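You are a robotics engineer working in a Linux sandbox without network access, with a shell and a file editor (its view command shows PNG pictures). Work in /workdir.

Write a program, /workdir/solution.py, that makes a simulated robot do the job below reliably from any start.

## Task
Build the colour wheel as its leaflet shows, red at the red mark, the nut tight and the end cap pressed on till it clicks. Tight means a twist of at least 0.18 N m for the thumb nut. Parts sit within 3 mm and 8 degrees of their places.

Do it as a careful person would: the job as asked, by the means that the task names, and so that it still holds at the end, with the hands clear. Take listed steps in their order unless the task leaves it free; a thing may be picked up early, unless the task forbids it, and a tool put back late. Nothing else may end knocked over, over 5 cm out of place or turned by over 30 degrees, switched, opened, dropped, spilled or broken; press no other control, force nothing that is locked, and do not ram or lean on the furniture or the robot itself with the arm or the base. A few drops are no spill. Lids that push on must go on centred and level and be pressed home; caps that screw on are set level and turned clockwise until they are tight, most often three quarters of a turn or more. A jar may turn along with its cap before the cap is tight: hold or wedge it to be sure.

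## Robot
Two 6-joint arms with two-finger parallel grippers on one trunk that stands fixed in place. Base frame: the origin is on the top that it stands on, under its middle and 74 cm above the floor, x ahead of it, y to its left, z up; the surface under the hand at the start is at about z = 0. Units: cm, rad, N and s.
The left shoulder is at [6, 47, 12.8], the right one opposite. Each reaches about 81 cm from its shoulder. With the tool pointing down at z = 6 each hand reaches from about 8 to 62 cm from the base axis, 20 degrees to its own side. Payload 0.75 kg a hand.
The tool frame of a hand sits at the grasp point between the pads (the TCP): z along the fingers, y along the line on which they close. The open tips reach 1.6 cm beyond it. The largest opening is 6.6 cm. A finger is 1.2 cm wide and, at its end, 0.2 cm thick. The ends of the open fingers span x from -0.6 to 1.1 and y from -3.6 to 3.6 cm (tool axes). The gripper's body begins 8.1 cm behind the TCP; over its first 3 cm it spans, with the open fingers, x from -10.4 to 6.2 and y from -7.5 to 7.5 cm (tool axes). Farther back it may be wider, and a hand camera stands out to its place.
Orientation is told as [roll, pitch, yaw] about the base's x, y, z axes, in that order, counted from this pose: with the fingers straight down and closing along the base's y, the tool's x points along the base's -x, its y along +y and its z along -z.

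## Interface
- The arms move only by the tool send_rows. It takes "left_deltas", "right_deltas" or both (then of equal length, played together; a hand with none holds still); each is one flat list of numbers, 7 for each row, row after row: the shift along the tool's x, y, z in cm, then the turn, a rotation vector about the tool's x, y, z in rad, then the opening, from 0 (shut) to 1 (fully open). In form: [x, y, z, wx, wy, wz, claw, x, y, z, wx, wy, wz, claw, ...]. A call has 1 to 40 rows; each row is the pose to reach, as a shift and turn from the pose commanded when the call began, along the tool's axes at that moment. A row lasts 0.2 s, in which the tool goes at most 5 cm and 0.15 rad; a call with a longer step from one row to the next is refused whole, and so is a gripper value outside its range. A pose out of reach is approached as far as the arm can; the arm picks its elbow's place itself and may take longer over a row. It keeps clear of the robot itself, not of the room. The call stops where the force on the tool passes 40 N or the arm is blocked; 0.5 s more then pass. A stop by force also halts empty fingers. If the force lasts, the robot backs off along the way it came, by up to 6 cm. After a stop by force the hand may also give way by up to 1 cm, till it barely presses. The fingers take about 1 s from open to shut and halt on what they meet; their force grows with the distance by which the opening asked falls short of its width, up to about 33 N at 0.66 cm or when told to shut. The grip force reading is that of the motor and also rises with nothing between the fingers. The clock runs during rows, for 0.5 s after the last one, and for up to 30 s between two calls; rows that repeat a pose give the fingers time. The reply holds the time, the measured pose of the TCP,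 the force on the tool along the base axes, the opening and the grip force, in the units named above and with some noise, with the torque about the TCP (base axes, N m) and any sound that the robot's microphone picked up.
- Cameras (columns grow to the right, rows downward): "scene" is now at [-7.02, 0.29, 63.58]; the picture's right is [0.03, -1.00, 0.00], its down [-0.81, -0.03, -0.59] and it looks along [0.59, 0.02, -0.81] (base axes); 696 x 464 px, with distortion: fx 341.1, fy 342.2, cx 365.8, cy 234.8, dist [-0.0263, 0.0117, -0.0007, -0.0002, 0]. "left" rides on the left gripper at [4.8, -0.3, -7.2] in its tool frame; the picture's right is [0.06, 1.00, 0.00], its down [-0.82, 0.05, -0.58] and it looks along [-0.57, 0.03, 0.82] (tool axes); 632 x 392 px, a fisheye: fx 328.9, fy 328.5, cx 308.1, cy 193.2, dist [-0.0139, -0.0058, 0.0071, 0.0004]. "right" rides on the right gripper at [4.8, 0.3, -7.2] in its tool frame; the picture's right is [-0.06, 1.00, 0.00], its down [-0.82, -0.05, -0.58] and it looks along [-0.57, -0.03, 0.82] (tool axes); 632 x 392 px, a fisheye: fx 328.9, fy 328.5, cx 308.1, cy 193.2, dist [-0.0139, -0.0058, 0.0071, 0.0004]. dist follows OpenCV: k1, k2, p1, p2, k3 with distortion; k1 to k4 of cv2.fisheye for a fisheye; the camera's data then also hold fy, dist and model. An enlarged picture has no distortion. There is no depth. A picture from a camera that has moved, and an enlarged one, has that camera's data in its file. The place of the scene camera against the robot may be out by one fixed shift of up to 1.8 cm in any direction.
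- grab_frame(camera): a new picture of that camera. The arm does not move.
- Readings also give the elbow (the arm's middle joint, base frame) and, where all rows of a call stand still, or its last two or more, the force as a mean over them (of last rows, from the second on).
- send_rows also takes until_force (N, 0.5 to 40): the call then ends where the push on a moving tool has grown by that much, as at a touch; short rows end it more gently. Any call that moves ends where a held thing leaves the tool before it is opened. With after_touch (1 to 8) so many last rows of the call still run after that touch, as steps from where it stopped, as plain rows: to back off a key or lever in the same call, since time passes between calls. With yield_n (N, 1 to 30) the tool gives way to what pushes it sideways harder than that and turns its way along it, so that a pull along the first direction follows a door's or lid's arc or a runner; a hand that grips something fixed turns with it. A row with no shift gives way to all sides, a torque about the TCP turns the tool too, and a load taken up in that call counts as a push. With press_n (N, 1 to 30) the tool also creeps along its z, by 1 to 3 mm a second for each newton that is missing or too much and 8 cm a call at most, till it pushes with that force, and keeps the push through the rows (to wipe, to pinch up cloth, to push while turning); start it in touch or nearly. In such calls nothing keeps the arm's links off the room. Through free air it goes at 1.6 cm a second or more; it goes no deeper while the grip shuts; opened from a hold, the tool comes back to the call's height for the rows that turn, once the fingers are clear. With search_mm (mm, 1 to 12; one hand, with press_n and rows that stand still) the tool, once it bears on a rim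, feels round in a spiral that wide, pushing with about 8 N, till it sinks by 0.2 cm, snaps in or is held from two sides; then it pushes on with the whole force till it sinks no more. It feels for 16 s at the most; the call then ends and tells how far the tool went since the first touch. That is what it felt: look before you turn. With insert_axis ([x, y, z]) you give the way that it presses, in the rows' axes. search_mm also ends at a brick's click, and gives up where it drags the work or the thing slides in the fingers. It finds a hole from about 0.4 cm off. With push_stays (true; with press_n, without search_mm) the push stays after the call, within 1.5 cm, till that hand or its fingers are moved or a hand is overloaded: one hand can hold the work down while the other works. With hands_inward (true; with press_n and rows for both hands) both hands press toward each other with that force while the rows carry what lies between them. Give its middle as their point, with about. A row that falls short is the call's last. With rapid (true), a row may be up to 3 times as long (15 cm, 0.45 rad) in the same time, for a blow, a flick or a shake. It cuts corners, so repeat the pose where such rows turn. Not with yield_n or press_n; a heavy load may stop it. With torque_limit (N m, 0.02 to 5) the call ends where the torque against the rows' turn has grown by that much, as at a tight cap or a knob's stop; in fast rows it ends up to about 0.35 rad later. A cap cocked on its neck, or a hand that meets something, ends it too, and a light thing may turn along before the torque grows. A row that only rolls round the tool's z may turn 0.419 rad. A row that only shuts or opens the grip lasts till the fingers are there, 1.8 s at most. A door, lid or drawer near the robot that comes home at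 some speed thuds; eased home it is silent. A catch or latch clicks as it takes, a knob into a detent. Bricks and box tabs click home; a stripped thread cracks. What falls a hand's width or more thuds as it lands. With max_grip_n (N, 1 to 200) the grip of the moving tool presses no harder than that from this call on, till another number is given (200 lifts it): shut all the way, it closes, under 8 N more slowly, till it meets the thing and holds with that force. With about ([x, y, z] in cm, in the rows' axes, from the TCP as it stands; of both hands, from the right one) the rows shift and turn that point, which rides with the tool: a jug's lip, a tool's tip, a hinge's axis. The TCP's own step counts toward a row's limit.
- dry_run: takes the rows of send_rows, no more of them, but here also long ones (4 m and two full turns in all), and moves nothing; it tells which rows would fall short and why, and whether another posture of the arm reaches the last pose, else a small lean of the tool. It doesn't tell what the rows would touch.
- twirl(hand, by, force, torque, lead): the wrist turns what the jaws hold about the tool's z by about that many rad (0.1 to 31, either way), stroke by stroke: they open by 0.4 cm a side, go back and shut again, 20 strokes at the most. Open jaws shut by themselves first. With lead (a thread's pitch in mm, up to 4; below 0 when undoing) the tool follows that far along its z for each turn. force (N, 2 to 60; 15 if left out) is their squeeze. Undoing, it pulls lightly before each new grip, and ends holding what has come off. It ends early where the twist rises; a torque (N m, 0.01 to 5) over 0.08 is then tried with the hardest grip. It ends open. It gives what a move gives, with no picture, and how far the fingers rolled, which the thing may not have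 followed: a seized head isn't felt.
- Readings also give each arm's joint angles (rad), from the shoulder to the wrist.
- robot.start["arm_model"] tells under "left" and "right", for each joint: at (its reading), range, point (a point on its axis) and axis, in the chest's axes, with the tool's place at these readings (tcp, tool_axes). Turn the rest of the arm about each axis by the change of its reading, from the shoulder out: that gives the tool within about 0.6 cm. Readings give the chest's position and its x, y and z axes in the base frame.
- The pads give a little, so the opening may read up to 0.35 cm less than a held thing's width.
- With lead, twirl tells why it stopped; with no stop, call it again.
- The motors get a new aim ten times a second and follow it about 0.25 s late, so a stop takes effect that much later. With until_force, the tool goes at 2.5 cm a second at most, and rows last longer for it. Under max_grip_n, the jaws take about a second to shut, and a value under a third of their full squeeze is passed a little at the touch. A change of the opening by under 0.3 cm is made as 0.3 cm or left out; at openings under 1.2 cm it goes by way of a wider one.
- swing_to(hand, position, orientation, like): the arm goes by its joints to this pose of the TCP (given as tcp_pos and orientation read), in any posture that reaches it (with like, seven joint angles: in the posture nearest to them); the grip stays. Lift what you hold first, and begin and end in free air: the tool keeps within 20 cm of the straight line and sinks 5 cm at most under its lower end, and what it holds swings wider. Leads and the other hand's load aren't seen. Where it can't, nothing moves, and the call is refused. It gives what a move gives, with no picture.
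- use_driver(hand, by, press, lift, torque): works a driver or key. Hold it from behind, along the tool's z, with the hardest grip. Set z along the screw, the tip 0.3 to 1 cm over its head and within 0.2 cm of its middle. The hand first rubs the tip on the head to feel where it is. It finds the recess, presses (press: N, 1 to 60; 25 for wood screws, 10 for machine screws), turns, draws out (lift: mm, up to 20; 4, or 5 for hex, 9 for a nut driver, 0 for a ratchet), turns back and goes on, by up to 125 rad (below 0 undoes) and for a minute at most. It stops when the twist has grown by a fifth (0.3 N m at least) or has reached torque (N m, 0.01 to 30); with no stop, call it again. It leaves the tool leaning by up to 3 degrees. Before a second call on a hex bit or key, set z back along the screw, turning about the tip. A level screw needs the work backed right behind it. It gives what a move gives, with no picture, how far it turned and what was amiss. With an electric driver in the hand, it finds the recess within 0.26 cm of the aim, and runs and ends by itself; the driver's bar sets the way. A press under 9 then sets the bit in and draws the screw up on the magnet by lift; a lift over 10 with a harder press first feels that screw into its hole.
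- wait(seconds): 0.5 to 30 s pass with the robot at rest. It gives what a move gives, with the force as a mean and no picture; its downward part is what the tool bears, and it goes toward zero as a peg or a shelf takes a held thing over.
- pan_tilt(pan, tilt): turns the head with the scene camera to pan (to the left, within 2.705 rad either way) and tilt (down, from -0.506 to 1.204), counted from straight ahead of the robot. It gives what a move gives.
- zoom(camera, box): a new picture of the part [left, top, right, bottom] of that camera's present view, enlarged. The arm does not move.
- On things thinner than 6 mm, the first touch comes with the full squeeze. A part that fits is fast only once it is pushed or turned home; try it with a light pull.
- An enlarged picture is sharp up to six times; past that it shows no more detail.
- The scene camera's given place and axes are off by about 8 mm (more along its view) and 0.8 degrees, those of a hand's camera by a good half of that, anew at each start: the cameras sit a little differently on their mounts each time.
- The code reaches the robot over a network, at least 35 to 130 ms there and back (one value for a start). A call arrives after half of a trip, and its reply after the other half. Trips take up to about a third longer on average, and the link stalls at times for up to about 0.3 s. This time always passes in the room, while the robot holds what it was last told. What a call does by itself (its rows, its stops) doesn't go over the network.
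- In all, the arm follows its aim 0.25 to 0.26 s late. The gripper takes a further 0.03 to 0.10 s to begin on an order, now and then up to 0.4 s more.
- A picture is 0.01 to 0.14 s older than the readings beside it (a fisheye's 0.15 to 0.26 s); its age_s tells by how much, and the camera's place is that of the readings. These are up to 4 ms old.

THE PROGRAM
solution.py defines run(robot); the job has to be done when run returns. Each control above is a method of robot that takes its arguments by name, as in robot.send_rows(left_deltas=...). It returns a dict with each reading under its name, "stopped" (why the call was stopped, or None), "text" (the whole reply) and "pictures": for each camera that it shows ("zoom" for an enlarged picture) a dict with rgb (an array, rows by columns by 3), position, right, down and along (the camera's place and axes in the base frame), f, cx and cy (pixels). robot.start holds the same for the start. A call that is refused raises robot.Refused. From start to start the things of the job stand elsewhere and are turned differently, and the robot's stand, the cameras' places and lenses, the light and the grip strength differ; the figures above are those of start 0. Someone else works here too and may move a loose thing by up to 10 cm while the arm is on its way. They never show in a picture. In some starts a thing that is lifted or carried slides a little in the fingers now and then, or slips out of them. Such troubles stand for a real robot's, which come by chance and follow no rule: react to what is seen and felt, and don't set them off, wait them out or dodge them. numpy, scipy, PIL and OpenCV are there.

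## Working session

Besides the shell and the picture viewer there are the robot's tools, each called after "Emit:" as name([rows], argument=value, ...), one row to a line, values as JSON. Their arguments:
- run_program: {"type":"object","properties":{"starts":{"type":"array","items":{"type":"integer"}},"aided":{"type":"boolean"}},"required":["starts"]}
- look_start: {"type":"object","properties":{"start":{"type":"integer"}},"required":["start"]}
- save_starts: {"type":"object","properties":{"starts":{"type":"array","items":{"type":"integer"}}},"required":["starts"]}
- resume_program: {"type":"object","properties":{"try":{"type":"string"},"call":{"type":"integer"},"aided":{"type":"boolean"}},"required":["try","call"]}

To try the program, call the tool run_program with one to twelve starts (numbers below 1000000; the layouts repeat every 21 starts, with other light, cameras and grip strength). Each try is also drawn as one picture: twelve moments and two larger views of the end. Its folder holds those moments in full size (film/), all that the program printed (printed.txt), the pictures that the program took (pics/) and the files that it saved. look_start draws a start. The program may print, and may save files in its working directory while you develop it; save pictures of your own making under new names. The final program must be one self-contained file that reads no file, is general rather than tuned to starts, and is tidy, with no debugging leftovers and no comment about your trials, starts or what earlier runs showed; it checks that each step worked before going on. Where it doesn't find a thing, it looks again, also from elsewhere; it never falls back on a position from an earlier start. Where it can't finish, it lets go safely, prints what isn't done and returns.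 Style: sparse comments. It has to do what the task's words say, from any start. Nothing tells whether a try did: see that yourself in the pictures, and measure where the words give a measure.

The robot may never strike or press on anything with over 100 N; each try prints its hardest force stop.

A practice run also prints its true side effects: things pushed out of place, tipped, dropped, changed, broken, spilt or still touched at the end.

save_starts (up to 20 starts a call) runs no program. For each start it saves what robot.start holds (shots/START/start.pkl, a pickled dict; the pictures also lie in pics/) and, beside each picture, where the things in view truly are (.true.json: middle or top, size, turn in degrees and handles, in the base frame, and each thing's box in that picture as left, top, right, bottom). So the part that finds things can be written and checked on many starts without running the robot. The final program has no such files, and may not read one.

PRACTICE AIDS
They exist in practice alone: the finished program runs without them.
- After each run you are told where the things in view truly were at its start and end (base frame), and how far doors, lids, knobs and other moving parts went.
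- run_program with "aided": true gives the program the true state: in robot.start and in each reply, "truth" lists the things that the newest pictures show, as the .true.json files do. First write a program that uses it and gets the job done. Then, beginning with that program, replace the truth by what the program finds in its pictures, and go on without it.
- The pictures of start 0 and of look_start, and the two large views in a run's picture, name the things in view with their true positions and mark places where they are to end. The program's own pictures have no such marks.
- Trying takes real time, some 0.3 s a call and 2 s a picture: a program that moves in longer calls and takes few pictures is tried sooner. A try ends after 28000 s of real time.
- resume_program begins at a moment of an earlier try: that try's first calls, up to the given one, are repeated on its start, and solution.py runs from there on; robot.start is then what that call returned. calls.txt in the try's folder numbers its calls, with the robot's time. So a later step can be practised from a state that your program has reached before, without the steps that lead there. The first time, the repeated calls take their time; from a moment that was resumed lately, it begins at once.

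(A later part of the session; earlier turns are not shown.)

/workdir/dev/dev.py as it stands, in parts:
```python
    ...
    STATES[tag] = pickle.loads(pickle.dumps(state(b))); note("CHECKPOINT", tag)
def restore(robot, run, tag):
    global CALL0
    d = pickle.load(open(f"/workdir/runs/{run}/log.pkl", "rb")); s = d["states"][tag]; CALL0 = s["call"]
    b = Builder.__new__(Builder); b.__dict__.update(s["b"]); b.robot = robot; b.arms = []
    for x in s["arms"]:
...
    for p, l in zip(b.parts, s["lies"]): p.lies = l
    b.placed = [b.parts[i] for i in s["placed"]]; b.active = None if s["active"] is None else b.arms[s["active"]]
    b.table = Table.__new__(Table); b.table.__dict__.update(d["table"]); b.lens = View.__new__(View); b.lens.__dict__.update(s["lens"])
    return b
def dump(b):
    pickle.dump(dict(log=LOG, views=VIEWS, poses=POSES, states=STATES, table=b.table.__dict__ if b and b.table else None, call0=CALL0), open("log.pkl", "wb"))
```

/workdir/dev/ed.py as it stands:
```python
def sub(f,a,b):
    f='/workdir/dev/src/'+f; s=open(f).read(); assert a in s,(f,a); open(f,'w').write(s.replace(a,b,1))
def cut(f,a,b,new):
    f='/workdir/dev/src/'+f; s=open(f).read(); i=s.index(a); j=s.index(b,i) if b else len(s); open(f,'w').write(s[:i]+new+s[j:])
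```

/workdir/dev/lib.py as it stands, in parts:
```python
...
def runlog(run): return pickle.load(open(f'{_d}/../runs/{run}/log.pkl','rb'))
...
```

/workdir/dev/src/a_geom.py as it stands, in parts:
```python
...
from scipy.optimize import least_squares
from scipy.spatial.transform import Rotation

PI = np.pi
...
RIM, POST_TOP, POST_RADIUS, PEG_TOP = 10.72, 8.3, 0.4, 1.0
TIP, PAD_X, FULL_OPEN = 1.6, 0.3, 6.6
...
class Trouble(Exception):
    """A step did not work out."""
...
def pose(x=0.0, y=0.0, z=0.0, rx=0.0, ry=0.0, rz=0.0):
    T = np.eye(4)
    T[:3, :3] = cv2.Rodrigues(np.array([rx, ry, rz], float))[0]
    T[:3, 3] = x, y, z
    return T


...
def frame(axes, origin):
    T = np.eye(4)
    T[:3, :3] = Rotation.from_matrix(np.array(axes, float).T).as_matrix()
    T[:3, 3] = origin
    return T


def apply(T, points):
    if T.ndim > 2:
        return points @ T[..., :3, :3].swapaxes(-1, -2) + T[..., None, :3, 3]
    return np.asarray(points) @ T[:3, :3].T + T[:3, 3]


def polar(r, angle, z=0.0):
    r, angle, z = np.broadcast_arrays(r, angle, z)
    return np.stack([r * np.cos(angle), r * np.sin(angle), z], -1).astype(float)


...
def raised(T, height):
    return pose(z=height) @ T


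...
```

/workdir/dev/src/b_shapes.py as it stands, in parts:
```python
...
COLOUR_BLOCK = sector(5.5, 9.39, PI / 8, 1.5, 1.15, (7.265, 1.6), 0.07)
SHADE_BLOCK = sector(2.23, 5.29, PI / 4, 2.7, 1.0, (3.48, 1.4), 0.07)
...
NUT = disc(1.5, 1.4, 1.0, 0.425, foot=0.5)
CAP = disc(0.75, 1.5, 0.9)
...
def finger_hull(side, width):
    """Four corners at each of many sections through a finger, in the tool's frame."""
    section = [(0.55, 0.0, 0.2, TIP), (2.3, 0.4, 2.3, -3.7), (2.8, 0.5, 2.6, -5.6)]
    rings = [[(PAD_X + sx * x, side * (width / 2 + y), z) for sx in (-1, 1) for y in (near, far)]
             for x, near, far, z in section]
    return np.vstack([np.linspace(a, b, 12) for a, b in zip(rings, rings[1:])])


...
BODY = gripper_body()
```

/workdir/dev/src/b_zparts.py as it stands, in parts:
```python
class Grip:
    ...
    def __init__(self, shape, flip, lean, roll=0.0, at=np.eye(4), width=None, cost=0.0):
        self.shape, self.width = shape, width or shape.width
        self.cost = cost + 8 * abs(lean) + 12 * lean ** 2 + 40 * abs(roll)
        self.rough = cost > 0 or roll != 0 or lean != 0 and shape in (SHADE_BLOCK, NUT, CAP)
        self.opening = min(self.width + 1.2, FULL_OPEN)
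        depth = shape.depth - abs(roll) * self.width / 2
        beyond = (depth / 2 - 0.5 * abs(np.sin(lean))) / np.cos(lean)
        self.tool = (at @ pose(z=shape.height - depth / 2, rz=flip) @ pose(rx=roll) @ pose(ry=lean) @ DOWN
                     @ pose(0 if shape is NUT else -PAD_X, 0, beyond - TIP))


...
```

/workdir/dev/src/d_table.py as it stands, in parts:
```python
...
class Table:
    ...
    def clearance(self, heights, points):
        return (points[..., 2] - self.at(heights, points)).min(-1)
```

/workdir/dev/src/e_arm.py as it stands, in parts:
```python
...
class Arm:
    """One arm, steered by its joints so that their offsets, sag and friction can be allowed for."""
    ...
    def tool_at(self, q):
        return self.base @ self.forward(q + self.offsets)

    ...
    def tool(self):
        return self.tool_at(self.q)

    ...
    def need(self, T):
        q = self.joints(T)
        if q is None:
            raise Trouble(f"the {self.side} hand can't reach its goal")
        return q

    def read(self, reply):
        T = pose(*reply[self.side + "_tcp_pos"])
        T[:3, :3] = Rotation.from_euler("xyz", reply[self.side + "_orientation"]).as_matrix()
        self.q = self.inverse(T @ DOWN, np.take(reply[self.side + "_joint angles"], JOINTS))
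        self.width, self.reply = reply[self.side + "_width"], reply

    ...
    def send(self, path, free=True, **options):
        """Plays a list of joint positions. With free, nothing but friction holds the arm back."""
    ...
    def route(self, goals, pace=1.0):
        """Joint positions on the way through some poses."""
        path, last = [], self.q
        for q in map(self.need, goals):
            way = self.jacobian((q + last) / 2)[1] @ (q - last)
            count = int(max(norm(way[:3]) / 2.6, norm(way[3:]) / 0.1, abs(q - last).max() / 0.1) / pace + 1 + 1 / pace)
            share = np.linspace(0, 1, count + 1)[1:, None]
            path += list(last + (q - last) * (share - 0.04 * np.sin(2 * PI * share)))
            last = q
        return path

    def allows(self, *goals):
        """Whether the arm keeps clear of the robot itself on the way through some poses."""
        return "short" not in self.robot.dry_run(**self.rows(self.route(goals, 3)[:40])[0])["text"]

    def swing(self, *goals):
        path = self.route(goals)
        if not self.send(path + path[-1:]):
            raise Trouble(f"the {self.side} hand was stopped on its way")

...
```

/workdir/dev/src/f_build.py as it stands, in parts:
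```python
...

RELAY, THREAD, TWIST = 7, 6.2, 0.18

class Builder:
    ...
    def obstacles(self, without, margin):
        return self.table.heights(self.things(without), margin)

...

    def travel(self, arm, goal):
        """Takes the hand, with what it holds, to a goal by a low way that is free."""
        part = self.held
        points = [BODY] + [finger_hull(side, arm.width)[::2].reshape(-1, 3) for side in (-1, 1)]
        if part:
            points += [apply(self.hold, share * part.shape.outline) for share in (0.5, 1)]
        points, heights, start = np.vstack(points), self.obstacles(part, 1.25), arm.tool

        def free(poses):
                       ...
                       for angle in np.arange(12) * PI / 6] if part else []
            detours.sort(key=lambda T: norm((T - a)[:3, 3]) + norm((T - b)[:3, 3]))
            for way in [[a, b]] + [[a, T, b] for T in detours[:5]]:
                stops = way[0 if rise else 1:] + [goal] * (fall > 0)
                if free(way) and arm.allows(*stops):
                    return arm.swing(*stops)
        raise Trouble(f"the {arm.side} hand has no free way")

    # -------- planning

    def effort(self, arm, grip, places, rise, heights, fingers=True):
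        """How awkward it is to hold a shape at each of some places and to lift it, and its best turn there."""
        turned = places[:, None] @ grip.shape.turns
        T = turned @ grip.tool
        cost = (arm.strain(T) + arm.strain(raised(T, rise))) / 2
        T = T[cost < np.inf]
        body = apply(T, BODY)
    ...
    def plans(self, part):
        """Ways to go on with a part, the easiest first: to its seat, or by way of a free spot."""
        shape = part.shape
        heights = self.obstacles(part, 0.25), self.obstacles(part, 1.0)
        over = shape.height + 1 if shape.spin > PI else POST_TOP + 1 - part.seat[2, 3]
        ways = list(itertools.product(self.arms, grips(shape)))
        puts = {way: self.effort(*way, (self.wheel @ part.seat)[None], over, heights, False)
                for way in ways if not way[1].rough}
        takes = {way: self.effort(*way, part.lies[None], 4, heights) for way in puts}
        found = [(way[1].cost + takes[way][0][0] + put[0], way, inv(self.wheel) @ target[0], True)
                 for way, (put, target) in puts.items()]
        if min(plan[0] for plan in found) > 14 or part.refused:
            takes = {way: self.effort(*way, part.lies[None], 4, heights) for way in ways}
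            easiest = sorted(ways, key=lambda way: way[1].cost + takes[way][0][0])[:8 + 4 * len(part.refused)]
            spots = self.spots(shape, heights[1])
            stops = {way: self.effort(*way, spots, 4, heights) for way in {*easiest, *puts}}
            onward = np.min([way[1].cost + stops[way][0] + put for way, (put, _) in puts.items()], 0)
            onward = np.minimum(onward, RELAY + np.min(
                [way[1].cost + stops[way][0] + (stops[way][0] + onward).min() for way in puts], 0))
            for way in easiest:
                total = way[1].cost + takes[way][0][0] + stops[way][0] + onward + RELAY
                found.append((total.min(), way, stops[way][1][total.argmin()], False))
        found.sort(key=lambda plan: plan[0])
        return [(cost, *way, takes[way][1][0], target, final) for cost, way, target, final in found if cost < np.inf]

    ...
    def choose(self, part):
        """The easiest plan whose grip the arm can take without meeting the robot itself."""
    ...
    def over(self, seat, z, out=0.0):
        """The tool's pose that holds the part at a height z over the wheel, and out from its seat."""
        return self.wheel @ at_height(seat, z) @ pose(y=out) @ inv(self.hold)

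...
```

```bash
cd /workdir && grep -v "miss\|close\|at grip\|width\| over \|between" runs/018_start2/notes.txt | cut -c1-200 | sed -n '/^#14[0-9] CHECK/,/^#328/p' | head -90
```

```text
#145 CHECKPOINT 2
#148 plan green block 7.27 left [ -0.07   0.     2.08  17.97  -0.   179.1 ] [  1.19  32.51  -1.79   0.55  -0.81 -85.23] [ -5.26  -5.26  -0.     0.     0.   135.  ] True
#151 hover green block 0.96 [  1.15  32.54  -1.83  -0.19  -0.64 -85.01]
#161 hold [-0.    0.09  0.01 -0.43 -0.25 -0.02] 0.75 90
#161 wheel [ 0.02 -0.01  0.02 -0.02 -0.04  0.04] 0.88 122
#163 hold [-0.02 -0.02 -0.01  0.08 -0.13  0.08] 0.86 105
#163 wheel [0.03 0.01 0.01 0.04 0.02 0.12] 0.84 123
#173 aimed [-0.1  -0.01  1.5   0.06  0.55 -0.1 ]
#174 in [ 0.09 -0.04  0.34  0.05 -0.03  0.34]
#175 down [ 0.08 -0.04  0.02  0.17  0.13  0.62]
#178 wheel [-0.04  0.02  0.25  0.02  0.09 -0.02] 0.76 202
#178 seated green block [ 0.1  -0.09  0.11 -2.42  0.35  0.64] 0.77 106
#178 CHECKPOINT 3
#178 TROUBLE the left hand has no free way
#182 plan teal block 2.94 right [0.3  0.   1.95 0.   0.   0.  ] [  1.51 -24.    -1.81   0.69  -0.46 -81.9 ] [-7.45 -0.    0.   -0.   -0.   90.  ] True
#185 hover teal block 0.96 [  1.46 -24.    -1.83   0.44  -0.31 -81.92]
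#195 hold [ 0.27 -0.   -0.02 -0.28  0.17 -0.63] 0.79 93
#195 wheel [ 0.01  0.12 -0.06 -0.05  0.12 -0.04] 0.75 73
#200 aimed [ 0.01 -0.03  1.3   0.3   0.03 -0.43]
#201 in [-0.08 -0.04  0.33 -0.08 -0.08  0.23]
#202 down [-0.05 -0.03 -0.01 -0.31 -0.2   0.33]
#205 wheel [ 0.04  0.13 -0.06  0.09  0.22 -0.  ] 0.75 157
#205 seated teal block [-0.03 -0.02 -0.02 -0.4   0.08  0.41] 0.87 90
#205 CHECKPOINT 4
#208 plan blue block 26.94 left [  0.    -0.41   1.88 -20.22  20.22  88.34] [-29.24  33.65  -2.7    0.15  -0.45 -90.06] [ -6.   31.   -1.8   0.    0.  -45. ] False
#211 hover blue block 0.9 [-29.39  33.57  -2.66  -1.     1.11 -90.04]
#221 plan blue block 26.24 left [  0.    -0.41   1.88 -20.22  20.22  88.34] [-29.41  33.55  -2.68  -1.32   1.02 -90.11] [ -6.   31.   -1.8   0.    0.  -45. ] False
#224 hover blue block 0.91 [-26.24  33.48  -2.64  -0.31   0.42 -99.12]
#225 plan blue block 24.16 left [  0.    -0.52   1.92 -15.74  15.74  89.  ] [-26.24  33.48  -2.64  -0.31   0.42 -99.12] [ -6.   31.   -1.8   0.    0.  -45. ] False
#228 hover blue block 0.92 [-26.2   33.5   -2.63  -0.98   0.93 -99.03]
#238 hold [ 0.52  0.86  0.12  9.06  0.56 -2.92] 0.66 61
#240 STOP stopped in row 5 (left hand): the held thing left the tool; the commanded pose is now the measured one
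#240 set down [ 0.17 -0.07 -0.17 -0.27 -0.06  0.17]
#243 plan blue block 3.01 left [0.3  0.   1.95 0.   0.   0.  ] [ -5.93  30.83  -1.8   -0.28   0.05 -44.83] [-5.26  5.26  0.    0.    0.   45.  ] True
#246 hover blue block 0.96 [ -2.47  34.46  -1.88   1.15  -0.76 -88.48]
#247 plan blue block 3.03 left [0.3  0.   1.95 0.   0.   0.  ] [ -2.47  34.46  -1.88   1.15  -0.76 -88.48] [-5.26  5.26  0.    0.    0.   45.  ] True
#250 hover blue block 0.96 [ -2.53  34.44  -1.86   0.65   0.04 -88.74]
#260 hold [-0.17  0.06 -0.03 -0.74  0.1   0.58] 0.92 106
#260 wheel [-0.    0.07 -0.07  0.08  0.17 -0.02] 0.68 92
#266 aimed [ 0.01 -0.03  1.37  0.29  0.09 -0.17]
#267 in [-0.05 -0.31  1.11 -0.39  0.33 -0.16]
#268 STOP stopped in row 2 (left hand): it sank and bears again, or is held from two sides; the commanded pose is now the measured one
#268 TEXT the left tool went since the first touch: [-0.27, 0.3, -1.02]
#268 searched [ 0.04  0.03  0.07 -2.52 -1.32  0.15]
#269 down [ 0.02  0.    0.07 -2.74 -1.2   0.21]
#272 wheel [-0.04  0.05 -0.03  0.    0.18  0.04] 0.79 199
#272 seated blue block [-0.01  0.01  0.02 -0.03  1.01  0.42] 0.94 116
#272 CHECKPOINT 5
#275 plan purple block 8.7 right [ -0.52   0.     1.96 -17.97   0.   179.1 ] [ -12.06  -33.17   -1.94   14.67  -11.01 -107.59] [-0.    7.45  0.   -0.   -0.    0.  ] True
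#278 hover purple block 0.92 [ -12.1   -33.11   -1.92   14.08  -10.96 -108.14]
#288 hold [ 0.01  0.17  0.05 -0.92  0.08  0.15] 0.96 91
#288 wheel [-0.06  0.04 -0.07 -0.02  0.14  0.01] 0.75 82
#290 hold [-0.01 -0.    0.03  0.52  0.04  0.02] 0.89 85
#290 wheel [-0.08  0.05 -0.06 -0.07  0.1  -0.11] 0.69 90
#296 aimed [-0.07 -0.04  1.41 -0.17  0.32 -0.46]
#297 in [ 0.04  0.    0.38  0.16 -0.09 -0.2 ]
#298 down [ 0.05  0.    0.05  0.16 -0.26 -0.1 ]
#301 wheel [-0.07  0.07 -0.07 -0.14  0.08 -0.17] 0.79 190
#301 seated purple block [ 0.04  0.02  0.06  0.53 -1.61  0.02] 0.96 106
#301 CHECKPOINT 6
#304 plan pink block 4.0 left [0.3  0.   1.95 0.   0.   0.  ] [  17.     32.9    -1.81    0.17   -0.7  -118.86] [  5.26   5.26  -0.     0.    -0.   -45.  ] True
#307 hover pink block 0.84 [  16.96   32.93   -1.91    0.56    0.05 -118.82]
#317 hold [-0.07 -0.02  0.03 -0.2  -0.26  0.38] 0.9 104
#317 wheel [ 0.02  0.01 -0.07 -0.    0.05 -0.03] 0.66 98
#323 aimed [-0.02  0.04  1.29  0.03  0.01  0.07]
#324 in [ 0.04 -0.06  0.58  0.03 -0.22 -0.01]
#325 down [ 0.06 -0.06  0.01 -0.09 -0.38  0.08]
#328 wheel [ 0.01 -0.01 -0.12  0.06  0.02 -0.1 ] 0.72 202
```

View /workdir/runs/018_start2/film.png

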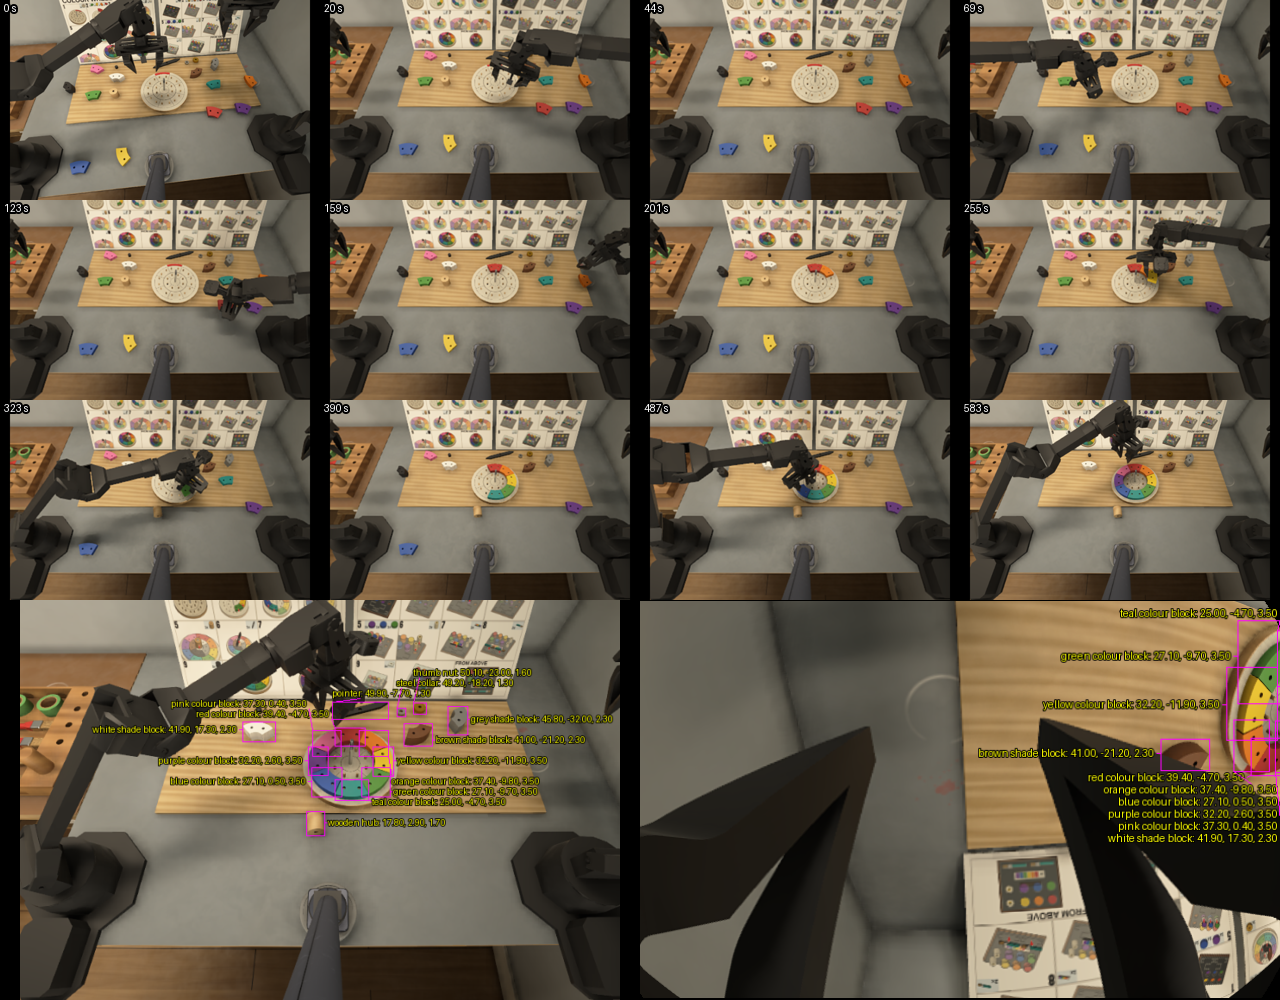

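```bash
cd /workdir && for s in 1 3 4; do echo == $s; grep -v "miss" runs/018_start$s/notes.txt | grep -B7 -m1 TROUBLE | cut -c1-200; done; cd dev; python - <<'E'
from lib import *
d=runlog('018_start4')
for i,l in enumerate(d['log'],1):
    if 346<=i<=356: print(i,l[0],l[2]['text'][-200:] if l[0]=='dry_run' else (l[2].get('right_joint angles'),l[2].get('right_tcp_pos')))
E
```

```text
== 1
#180 plan green block 7.48 left [ -0.07   0.     2.08  17.97  -0.   179.1 ] [-2.02 30.98 -1.8  -0.31 -0.06 67.45] [ -5.26  -5.26  -0.    -0.    -0.   135.  ] True
#183 hover green block 0.89 [-2.03 30.91 -1.78  0.23 -0.44 67.41]
#185 close [-2.01 30.88 -1.78  0.09 -0.34 67.45] 0.96 0.85
#189 at grip [-0.02 -0.01  0.02  0.2   0.1   0.33]
#190 width 3.91 33.0
#194 hold [-0.07  0.08 -0.07 -0.02  3.57 -0.65] 0.84 103
#194 wheel [ 0.05  0.05 -0.02  0.18 -0.01  0.11] 0.88 119
#194 TROUBLE the left hand can't reach its goal
== 3
#201 between [-0.29  0.34  1.5   0.32  0.55  0.13]
#206 aimed [-0.   -0.04  1.18 -0.01 -0.08  0.11]
#207 in [-0.01  0.01  0.12  0.16  0.14  0.33]
#208 down [-0.05  0.02  0.05  0.16  0.15  0.33]
#211 wheel [ 0.02 -0.01  0.   -0.01 -0.06  0.04] 0.88 254
#211 seated green block [ 0.02 -0.04  0.11 -0.47  0.91  0.78] 0.85 119
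#211 CHECKPOINT 3
#211 TROUBLE the left hand has no free way
== 4
#339 seated black block [ 0.13  0.03  0.42  1.06 -0.14  2.05] 0.65 86
#339 CHECKPOINT 10
#342 plan brown block 5.22 right [ -0.3   0.    3.3   0.    0.  180. ] [ 10.07 -22.04  -1.86   0.07  -0.66 -83.24] [-0.    3.76  0.    0.   -0.    0.  ] True
#345 hover brown block 0.91 [ 10.05 -21.96  -1.85   0.54  -0.37 -82.82]
#347 close [ 10.06 -21.95  -1.87   1.03  -0.4  -82.74] 0.93 0.84
#350 at grip [ 0.05  0.05 -0.02 -0.05  0.09 -0.16]
#351 width 3.14 32.8
#352 TROUBLE the right hand has no free way
346 send_rows ([0.607, 0.396, 0.0, 1.592, 0.014, 1.162, -1.136], [42.24, -21.45, 6.04])
347 grab_frame (None, None)
348 send_rows ([0.607, 0.396, 0.0, 1.595, 0.014, 1.157, -1.147], [42.22, -21.46, 5.95])
349 send_rows ([0.607, 0.414, 0.0, 1.623, 0.014, 1.105, -1.138], [42.23, -21.49, 4.38])
350 send_rows ([0.607, 0.415, 0.0, 1.63, 0.014, 1.098, -1.138], [42.16, -21.57, 4.18])
351 send_rows ([0.606, 0.415, 0.0, 1.635, 0.021, 1.087, -1.138], [42.13, -21.5, 4.01])
352 send_rows ([0.606, 0.389, 0.0, 1.613, 0.023, 1.143, -1.138], [42.01, -21.56, 5.77])
353 send_rows ([0.606, 0.363, 0.0, 1.583, 0.023, 1.199, -1.134], [42.01, -21.59, 7.78])
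354 dry_run every row is in reach
355 send_rows ([0.576, 0.377, 0.0, 1.595, 0.019, 1.183, 0.527], [42.67, -22.8, 6.82])
356 grab_frame (None, None)
```

```bash
cd /workdir/dev && python - <<'E'
from ed import *
cut('f_build.py','    def travel(self','    # -------- planning','''    def waypoints(self, arm, goal):
        """Joint positions: the present one, the goal's, and others over them and round the wheel."""
        start, middle = arm.tool, arm.tool_at((arm.q + arm.need(goal)) / 2)
        stops = []
        for end, rise, pull in itertools.product((start, goal), (0, 1.5, 3, 5, 8, 11), (0, 4)):
            inward = apply(arm.base, arm.shoulder)[:2] - end[:2, 3]
            stops += [pose(*inward * pull / norm(inward), rise) @ end] * (rise + pull > 0)
        for T, (radius, z), angle in itertools.product((middle, goal), ((8, 8), (14, 7.5)), np.arange(8) * PI / 4):
            stops.append(frame(T[:3, :3].T, apply(self.wheel, polar(radius, angle, z))))
        return [arm.q, arm.need(goal)] + [q for q in map(arm.joints, stops) if q is not None]

    def travel(self, arm, goal):
        """Takes the hand, with what it holds, to a goal by a short way that leaves room."""
        points = [BODY] + [finger_hull(side, width)[::2].reshape(-1, 3)
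                           for side in (-1, 1) for width in (arm.width, arm.width if self.held else FULL_OPEN)]
        if self.held:
            points += [apply(self.hold, share * self.held.shape.outline) for share in (0.5, 1)]
        points, joints = np.vstack(points), self.waypoints(arm, goal)
        maps = [(margin, self.obstacles(self.held, margin)) for margin in (0, 0.5, 1, 1.5, 2)]
        stops = np.array([arm.tool_at(q) for q in joints])

        def room(poses):
            cloud = apply(poses, points)
            return np.max([np.minimum(margin, self.table.clearance(heights, cloud)) for margin, heights in maps], 0)

        def apart(A, B, axes):
            return norm((A - B)[..., :axes, 3], axis=-1) + 4 * norm((A - B)[..., :3, :3], axis=(-2, -1))

        def risk(a, b):
            count = int(1.5 * apart(stops[a], stops[b], 3)) + 2
            poses = np.array([arm.tool_at(q) for q in np.linspace(joints[a], joints[b], count)])
            away = apart(poses[:, None], stops[:2], 2)
            lack = np.minimum((at_ends + 0.3 * away).min(1), 2) - room(poses)
            low = np.minimum(CRUISE - apply(poses, points)[..., 2].min(1), away.min(1) - 1.5)
            return 40 * max(lack.max() - 0.2, 0) ** 2 + 20 * max(lack.max() - 0.2, 0) + 5 * max(low.max(), 0)

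        at_ends, checked = room(stops[:2]), {}
        cost = apart(stops[:, None], stops, 3) + 2
        for _ in range(8):
            while True:
                before, way = dijkstra(cost, indices=0, return_predecessors=True)[1], [1]
                while way[0]:
                    way.insert(0, before[way[0]])
                legs = list(zip(way, way[1:]))
                if all(leg in checked for leg in legs):
                    break
                for leg in set(legs) - set(checked):
                    checked[leg] = risk(*leg)
                    cost[leg] += checked[leg]
            note("way", way, [round(checked[leg]) for leg in legs], len(checked))
            if max(checked[leg] for leg in legs) > 110:
                break
            if arm.allows(*stops[way[1:]]):
                return arm.swing(*stops[way[1:]])
            cost[way[:-1], way[1:]] += 25
        raise Trouble(f"the {arm.side} hand has no free way")

''')
sub('f_build.py','RELAY, THREAD, TWIST = 7, 6.2, 0.18','RELAY, CRUISE, THREAD, TWIST = 7, 3.3, 6.2, 0.18')
sub('a_geom.py','from scipy.spatial','from scipy.sparse.csgraph import dijkstra\nfrom scipy.spatial')
sub('e_arm.py','''            path += list(last + (q - last) * (share - 0.04 * np.sin(2 * PI * share)))
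''','''            path += [*(last + (q - last) * (share - 0.04 * np.sin(2 * PI * share))), q]
''')
sub('e_arm.py','''        path = self.route(goals)
        if not self.send(path + path[-1:]):''','''        if not self.send(self.route(goals)):''')
sub('b_zparts.py','''        self.rough = cost > 0 or roll != 0 or lean != 0 and shape in (SHADE_BLOCK, NUT, CAP)
''','''        self.rough = cost > 0 or roll != 0
        self.unfit = np.inf if self.rough or lean and shape is NUT else 15 * (lean != 0 and shape is SHADE_BLOCK)
''')
sub('f_build.py','''        puts = {way: self.effort(*way, (self.wheel @ part.seat)[None], over, heights, False)
                for way in ways if not way[1].rough}
''','''        puts = {way: self.effort(*way, (self.wheel @ part.seat)[None], over, heights, False)
                for way in ways if not way[1].rough}
        puts = {way: (put + way[1].unfit, target) for way, (put, target) in puts.items()}
''')
E
sed -i 's/^        self.cost = cost + 8 \* abs(lean)/        self.cost = cost + 8 * abs(lean)/' src/b_zparts.py
cat > p2.py <<'E'
# offline: plan + travel from a checkpoint
from lib import *
import time
run,tag,idx=sys.argv[1],sys.argv[2],int(sys.argv[3]); tag=int(tag) if tag.isdigit() else tag
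src=open('dev.py').read(); i=src.index('def restore'); exec(src[i:src.index('def dump')])
def note(*a): print('   ',*a)
rob=types.SimpleNamespace(dry_run=lambda **k:{'text':'ok'})
b=restore(rob,run,tag)
def swing(self,*goals):
    print('  swing',self.side,[np.round(T[:3,3],1).tolist() for T in goals]); self.q=self.need(goals[-1])
Arm.swing=swing
for part in b.parts[idx:int(sys.argv[4]) if len(sys.argv)>4 else idx+1]:
  for k in range(4):
    t=time.time()
    arm,grip,source,target,final=b.choose(part)
    b.travel(arm,raised(source@grip.tool,4)); arm.q=arm.need(raised(source@grip.tool,2)); arm.width=grip.width
    b.held,b.grip,b.hold,part.lies=part,grip,inv(grip.tool),None
    if final:
        b.travel(arm,b.over(target,part.shape.height+.9,.3) if part.shape.spin>PI else b.over(target,POST_TOP+1)); b.held=None; b.placed.append(part)
        arm.q=arm.need(b.over(target,0 if part.shape.spin>PI else target[2,3]))
        for z in np.arange(3 if part.shape is COLOUR_BLOCK else POST_TOP+TIP+1-arm.tool[2,3],0,-.5):
            if arm.joints(raised(arm.tool,z)) is not None: arm.q=arm.joints(raised(arm.tool,z)); break
        print('  t',time.time()-t); break
    b.travel(arm,raised(target,2.5)@grip.tool); b.held=None; part.lies=target; print('  t',time.time()-t)
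E
export OMP_NUM_THREADS=1; python p2.py 018_start4 10 11 13 | cut -c1-200;  python p2.py 018_start3 3 4 | cut -c1-200; python p2.py 018_start1 7 8 | cut -c1-200
```

```text
  swing left [[-4.3, 46.4, 21.3]]
  swing right [[10.0, -21.7, 5.4]]
  swing right [[10.0, -21.7, 6.4], [0.1, -14.0, 7.5], [-8.0, -0.0, 8.0], [-5.7, 5.6, 8.0], [-0.3, 4.1, 6.9]]
  t 1.6770455837249756
  swing right [[-4.7, -47.2, 21.1]]
  swing left [[19.5, 20.7, 6.4]]
  swing left [[19.5, 20.7, 9.4], [0.3, 0.1, 15.2], [0.3, 0.1, 13.7]]
  t 0.9157798290252686
  swing left [[-5.2, -5.4, 7.9], [-6.6, -1.7, 9.9], [-4.7, 52.2, 21.2]]
  swing right [[1.5, -24.3, 4.1]]
  swing right [[1.5, -24.3, 5.1], [-5.6, -5.7, 8.0], [-7.7, 0.3, 4.3]]
  t 1.1525380611419678
  swing left [[5.1, 5.3, 6.0], [9.9, 21.9, 5.7]]
  swing left [[9.9, 21.9, 6.7], [3.9, 0.1, 7.0]]
  t 1.5935606956481934
```

```bash
cd /workdir/dev; ls; wc -l src/*; cat build.sh; cat x1.py; cat dev.py
```

```text
base0.py
build.sh
c1.py
c2.py
dev.py
e1.py
e2.py
e3.py
e4.py
ed.py
f1.py
f2.py
g0.py
j1.py
j2.py
k0.py
k1.py
k2.py
lib.py
m1.py
m2.py
m3.py
m4.py
m5.py
m6.py
m7.py
m8.py
m9.py
meas.txt
mont.py
p1.py
p2.py
src
t1.py
x1.py
x2.py
   86 src/a_geom.py
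  125 src/b_shapes.py
   57 src/b_zparts.py
  159 src/c_view.py
  120 src/d_find.py
   48 src/d_table.py
  254 src/e_arm.py
  593 src/f_build.py
 1442 total
#!/bin/bash
# usage: build.sh [experiment.py]
cd /workdir/dev
python - "$@" <<'P'
import glob,sys
s='\n\n'.join(open(f).read().rstrip('\n')+'\n' for f in sorted(glob.glob('src/*.py')))
if len(sys.argv)>1: s+=open('dev.py').read()+open(sys.argv[1]).read()
else: s=''.join(l for l in s.splitlines(True) if not l.lstrip().startswith('note('))
compile(s,'s','exec'); open('../solution.py','w').write(s)
P
def run(robot):
    b = Builder(Rec(robot))
    try:
        b.prepare()
        check(b, "ready")
        for i in range(17):
            b.assemble(b.parts[i]); check(b, i)
        b.park(b.active)
    except Exception:
        traceback.print_exc(file=NOTES)
    dump(b); NOTES.flush()


# ---- dev only
import pickle, time, traceback, os
np.set_printoptions(suppress=True, precision=2, linewidth=200)
LOG = []
NOTES = open("notes.txt", "w")
def note(*a):
    a = [np.r_[x[:3], np.degrees(x[3:])] if isinstance(x, np.ndarray) and x.shape == (6,) and a[0] != "calib" else round(float(x), 2) if isinstance(x, (float, np.floating)) else x for x in a]
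    print(f"#{CALL0 + len(LOG)}", *a, file=NOTES, flush=True)
CALL0 = 0
class Rec:
    def __init__(s, r): s.r = r; s.start = r.start; s.Refused = r.Refused
    def __getattr__(s, n):
        def f(**k):
            r = getattr(s.r, n)(**k)
            LOG.append((n, k, {a: b for a, b in r.items() if a != "pictures"}))
            if r.get("stopped"): note("STOP", r["stopped"])
            for l in r["text"].splitlines():
                if not l.startswith(("t:", "left", "right", "chest", "head", "every row", "stopped in")) and n not in ("zoom", "grab_frame"): note("TEXT", l)
            return r
        return f
VIEWS = []
def _wrap(name):
    old = getattr(View, name)
    def f(self, *a, **k):
        r = old(self, *a, **k)
        VIEWS.append((getattr(self, "call", -1), name, r, [x for x in a if isinstance(x, np.ndarray)], next((n for n, s in SHAPES.items() if s is a[0]), None)))
        return r
    setattr(View, name, f)
SHAPES = {n: globals()[n] for n in "COLOUR_BLOCK SHADE_BLOCK HUB POINTER COLLAR NUT CAP".split()}
_wrap("fit_shape"); _wrap("fit_wheel")
_init = View.__init__
def _vi(self, p): _init(self, p); self.call = CALL0 + len(LOG)
View.__init__ = _vi
POSES = {}
def _keep(cls, name):
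    old = getattr(cls, name)
    def f(self, *a, **k):
        v = old(self, *a, **k)
        POSES[v.call] = {n: getattr(v, n, None) for n in ("pose", "mount", "white")}; POSES[v.call]["width"] = getattr(self, "width", None)
        return v
    setattr(cls, name, f)
_keep(Arm, "look"); _keep(Builder, "close_up"); _keep(Builder, "overview")
def state(b):
    return dict(call=CALL0 + len(LOG), b={k: v for k, v in b.__dict__.items() if k not in ("robot", "arms", "parts", "placed", "table", "active", "lens", "held", "grip", "nut")},
                lens={k: v for k, v in b.lens.__dict__.items() if k not in ("image", "levels")},
                arms=[{k: v for k, v in a.__dict__.items() if k != "robot"} for a in b.arms], lies=[p.lies for p in b.parts],
                placed=[b.parts.index(p) for p in b.placed], active=b.arms.index(b.active) if b.active else None)
STATES = {}
def check(b, tag):
    STATES[tag] = pickle.loads(pickle.dumps(state(b))); note("CHECKPOINT", tag)
def restore(robot, run, tag):
    global CALL0
    d = pickle.load(open(f"/workdir/runs/{run}/log.pkl", "rb")); s = d["states"][tag]; CALL0 = s["call"]
    b = Builder.__new__(Builder); b.__dict__.update(s["b"]); b.robot = robot; b.arms = []
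    for x in s["arms"]:
        a = Arm.__new__(Arm); a.__dict__.update(x); a.mirror = -np.sign(a.shoulder[1]); a.robot = robot; b.arms.append(a)
    b.parts = leaflet(); b.held = b.grip = None; b.nut = b.parts[-2]; b.clicked = False
    for p, l in zip(b.parts, s["lies"]): p.lies = l
    b.placed = [b.parts[i] for i in s["placed"]]; b.active = None if s["active"] is None else b.arms[s["active"]]
    b.table = Table.__new__(Table); b.table.__dict__.update(d["table"]); b.lens = View.__new__(View); b.lens.__dict__.update(s["lens"])
    return b
def dump(b):
    pickle.dump(dict(log=LOG, views=VIEWS, poses=POSES, states=STATES, table=b.table.__dict__ if b and b.table else None, call0=CALL0), open("log.pkl", "wb"))
```

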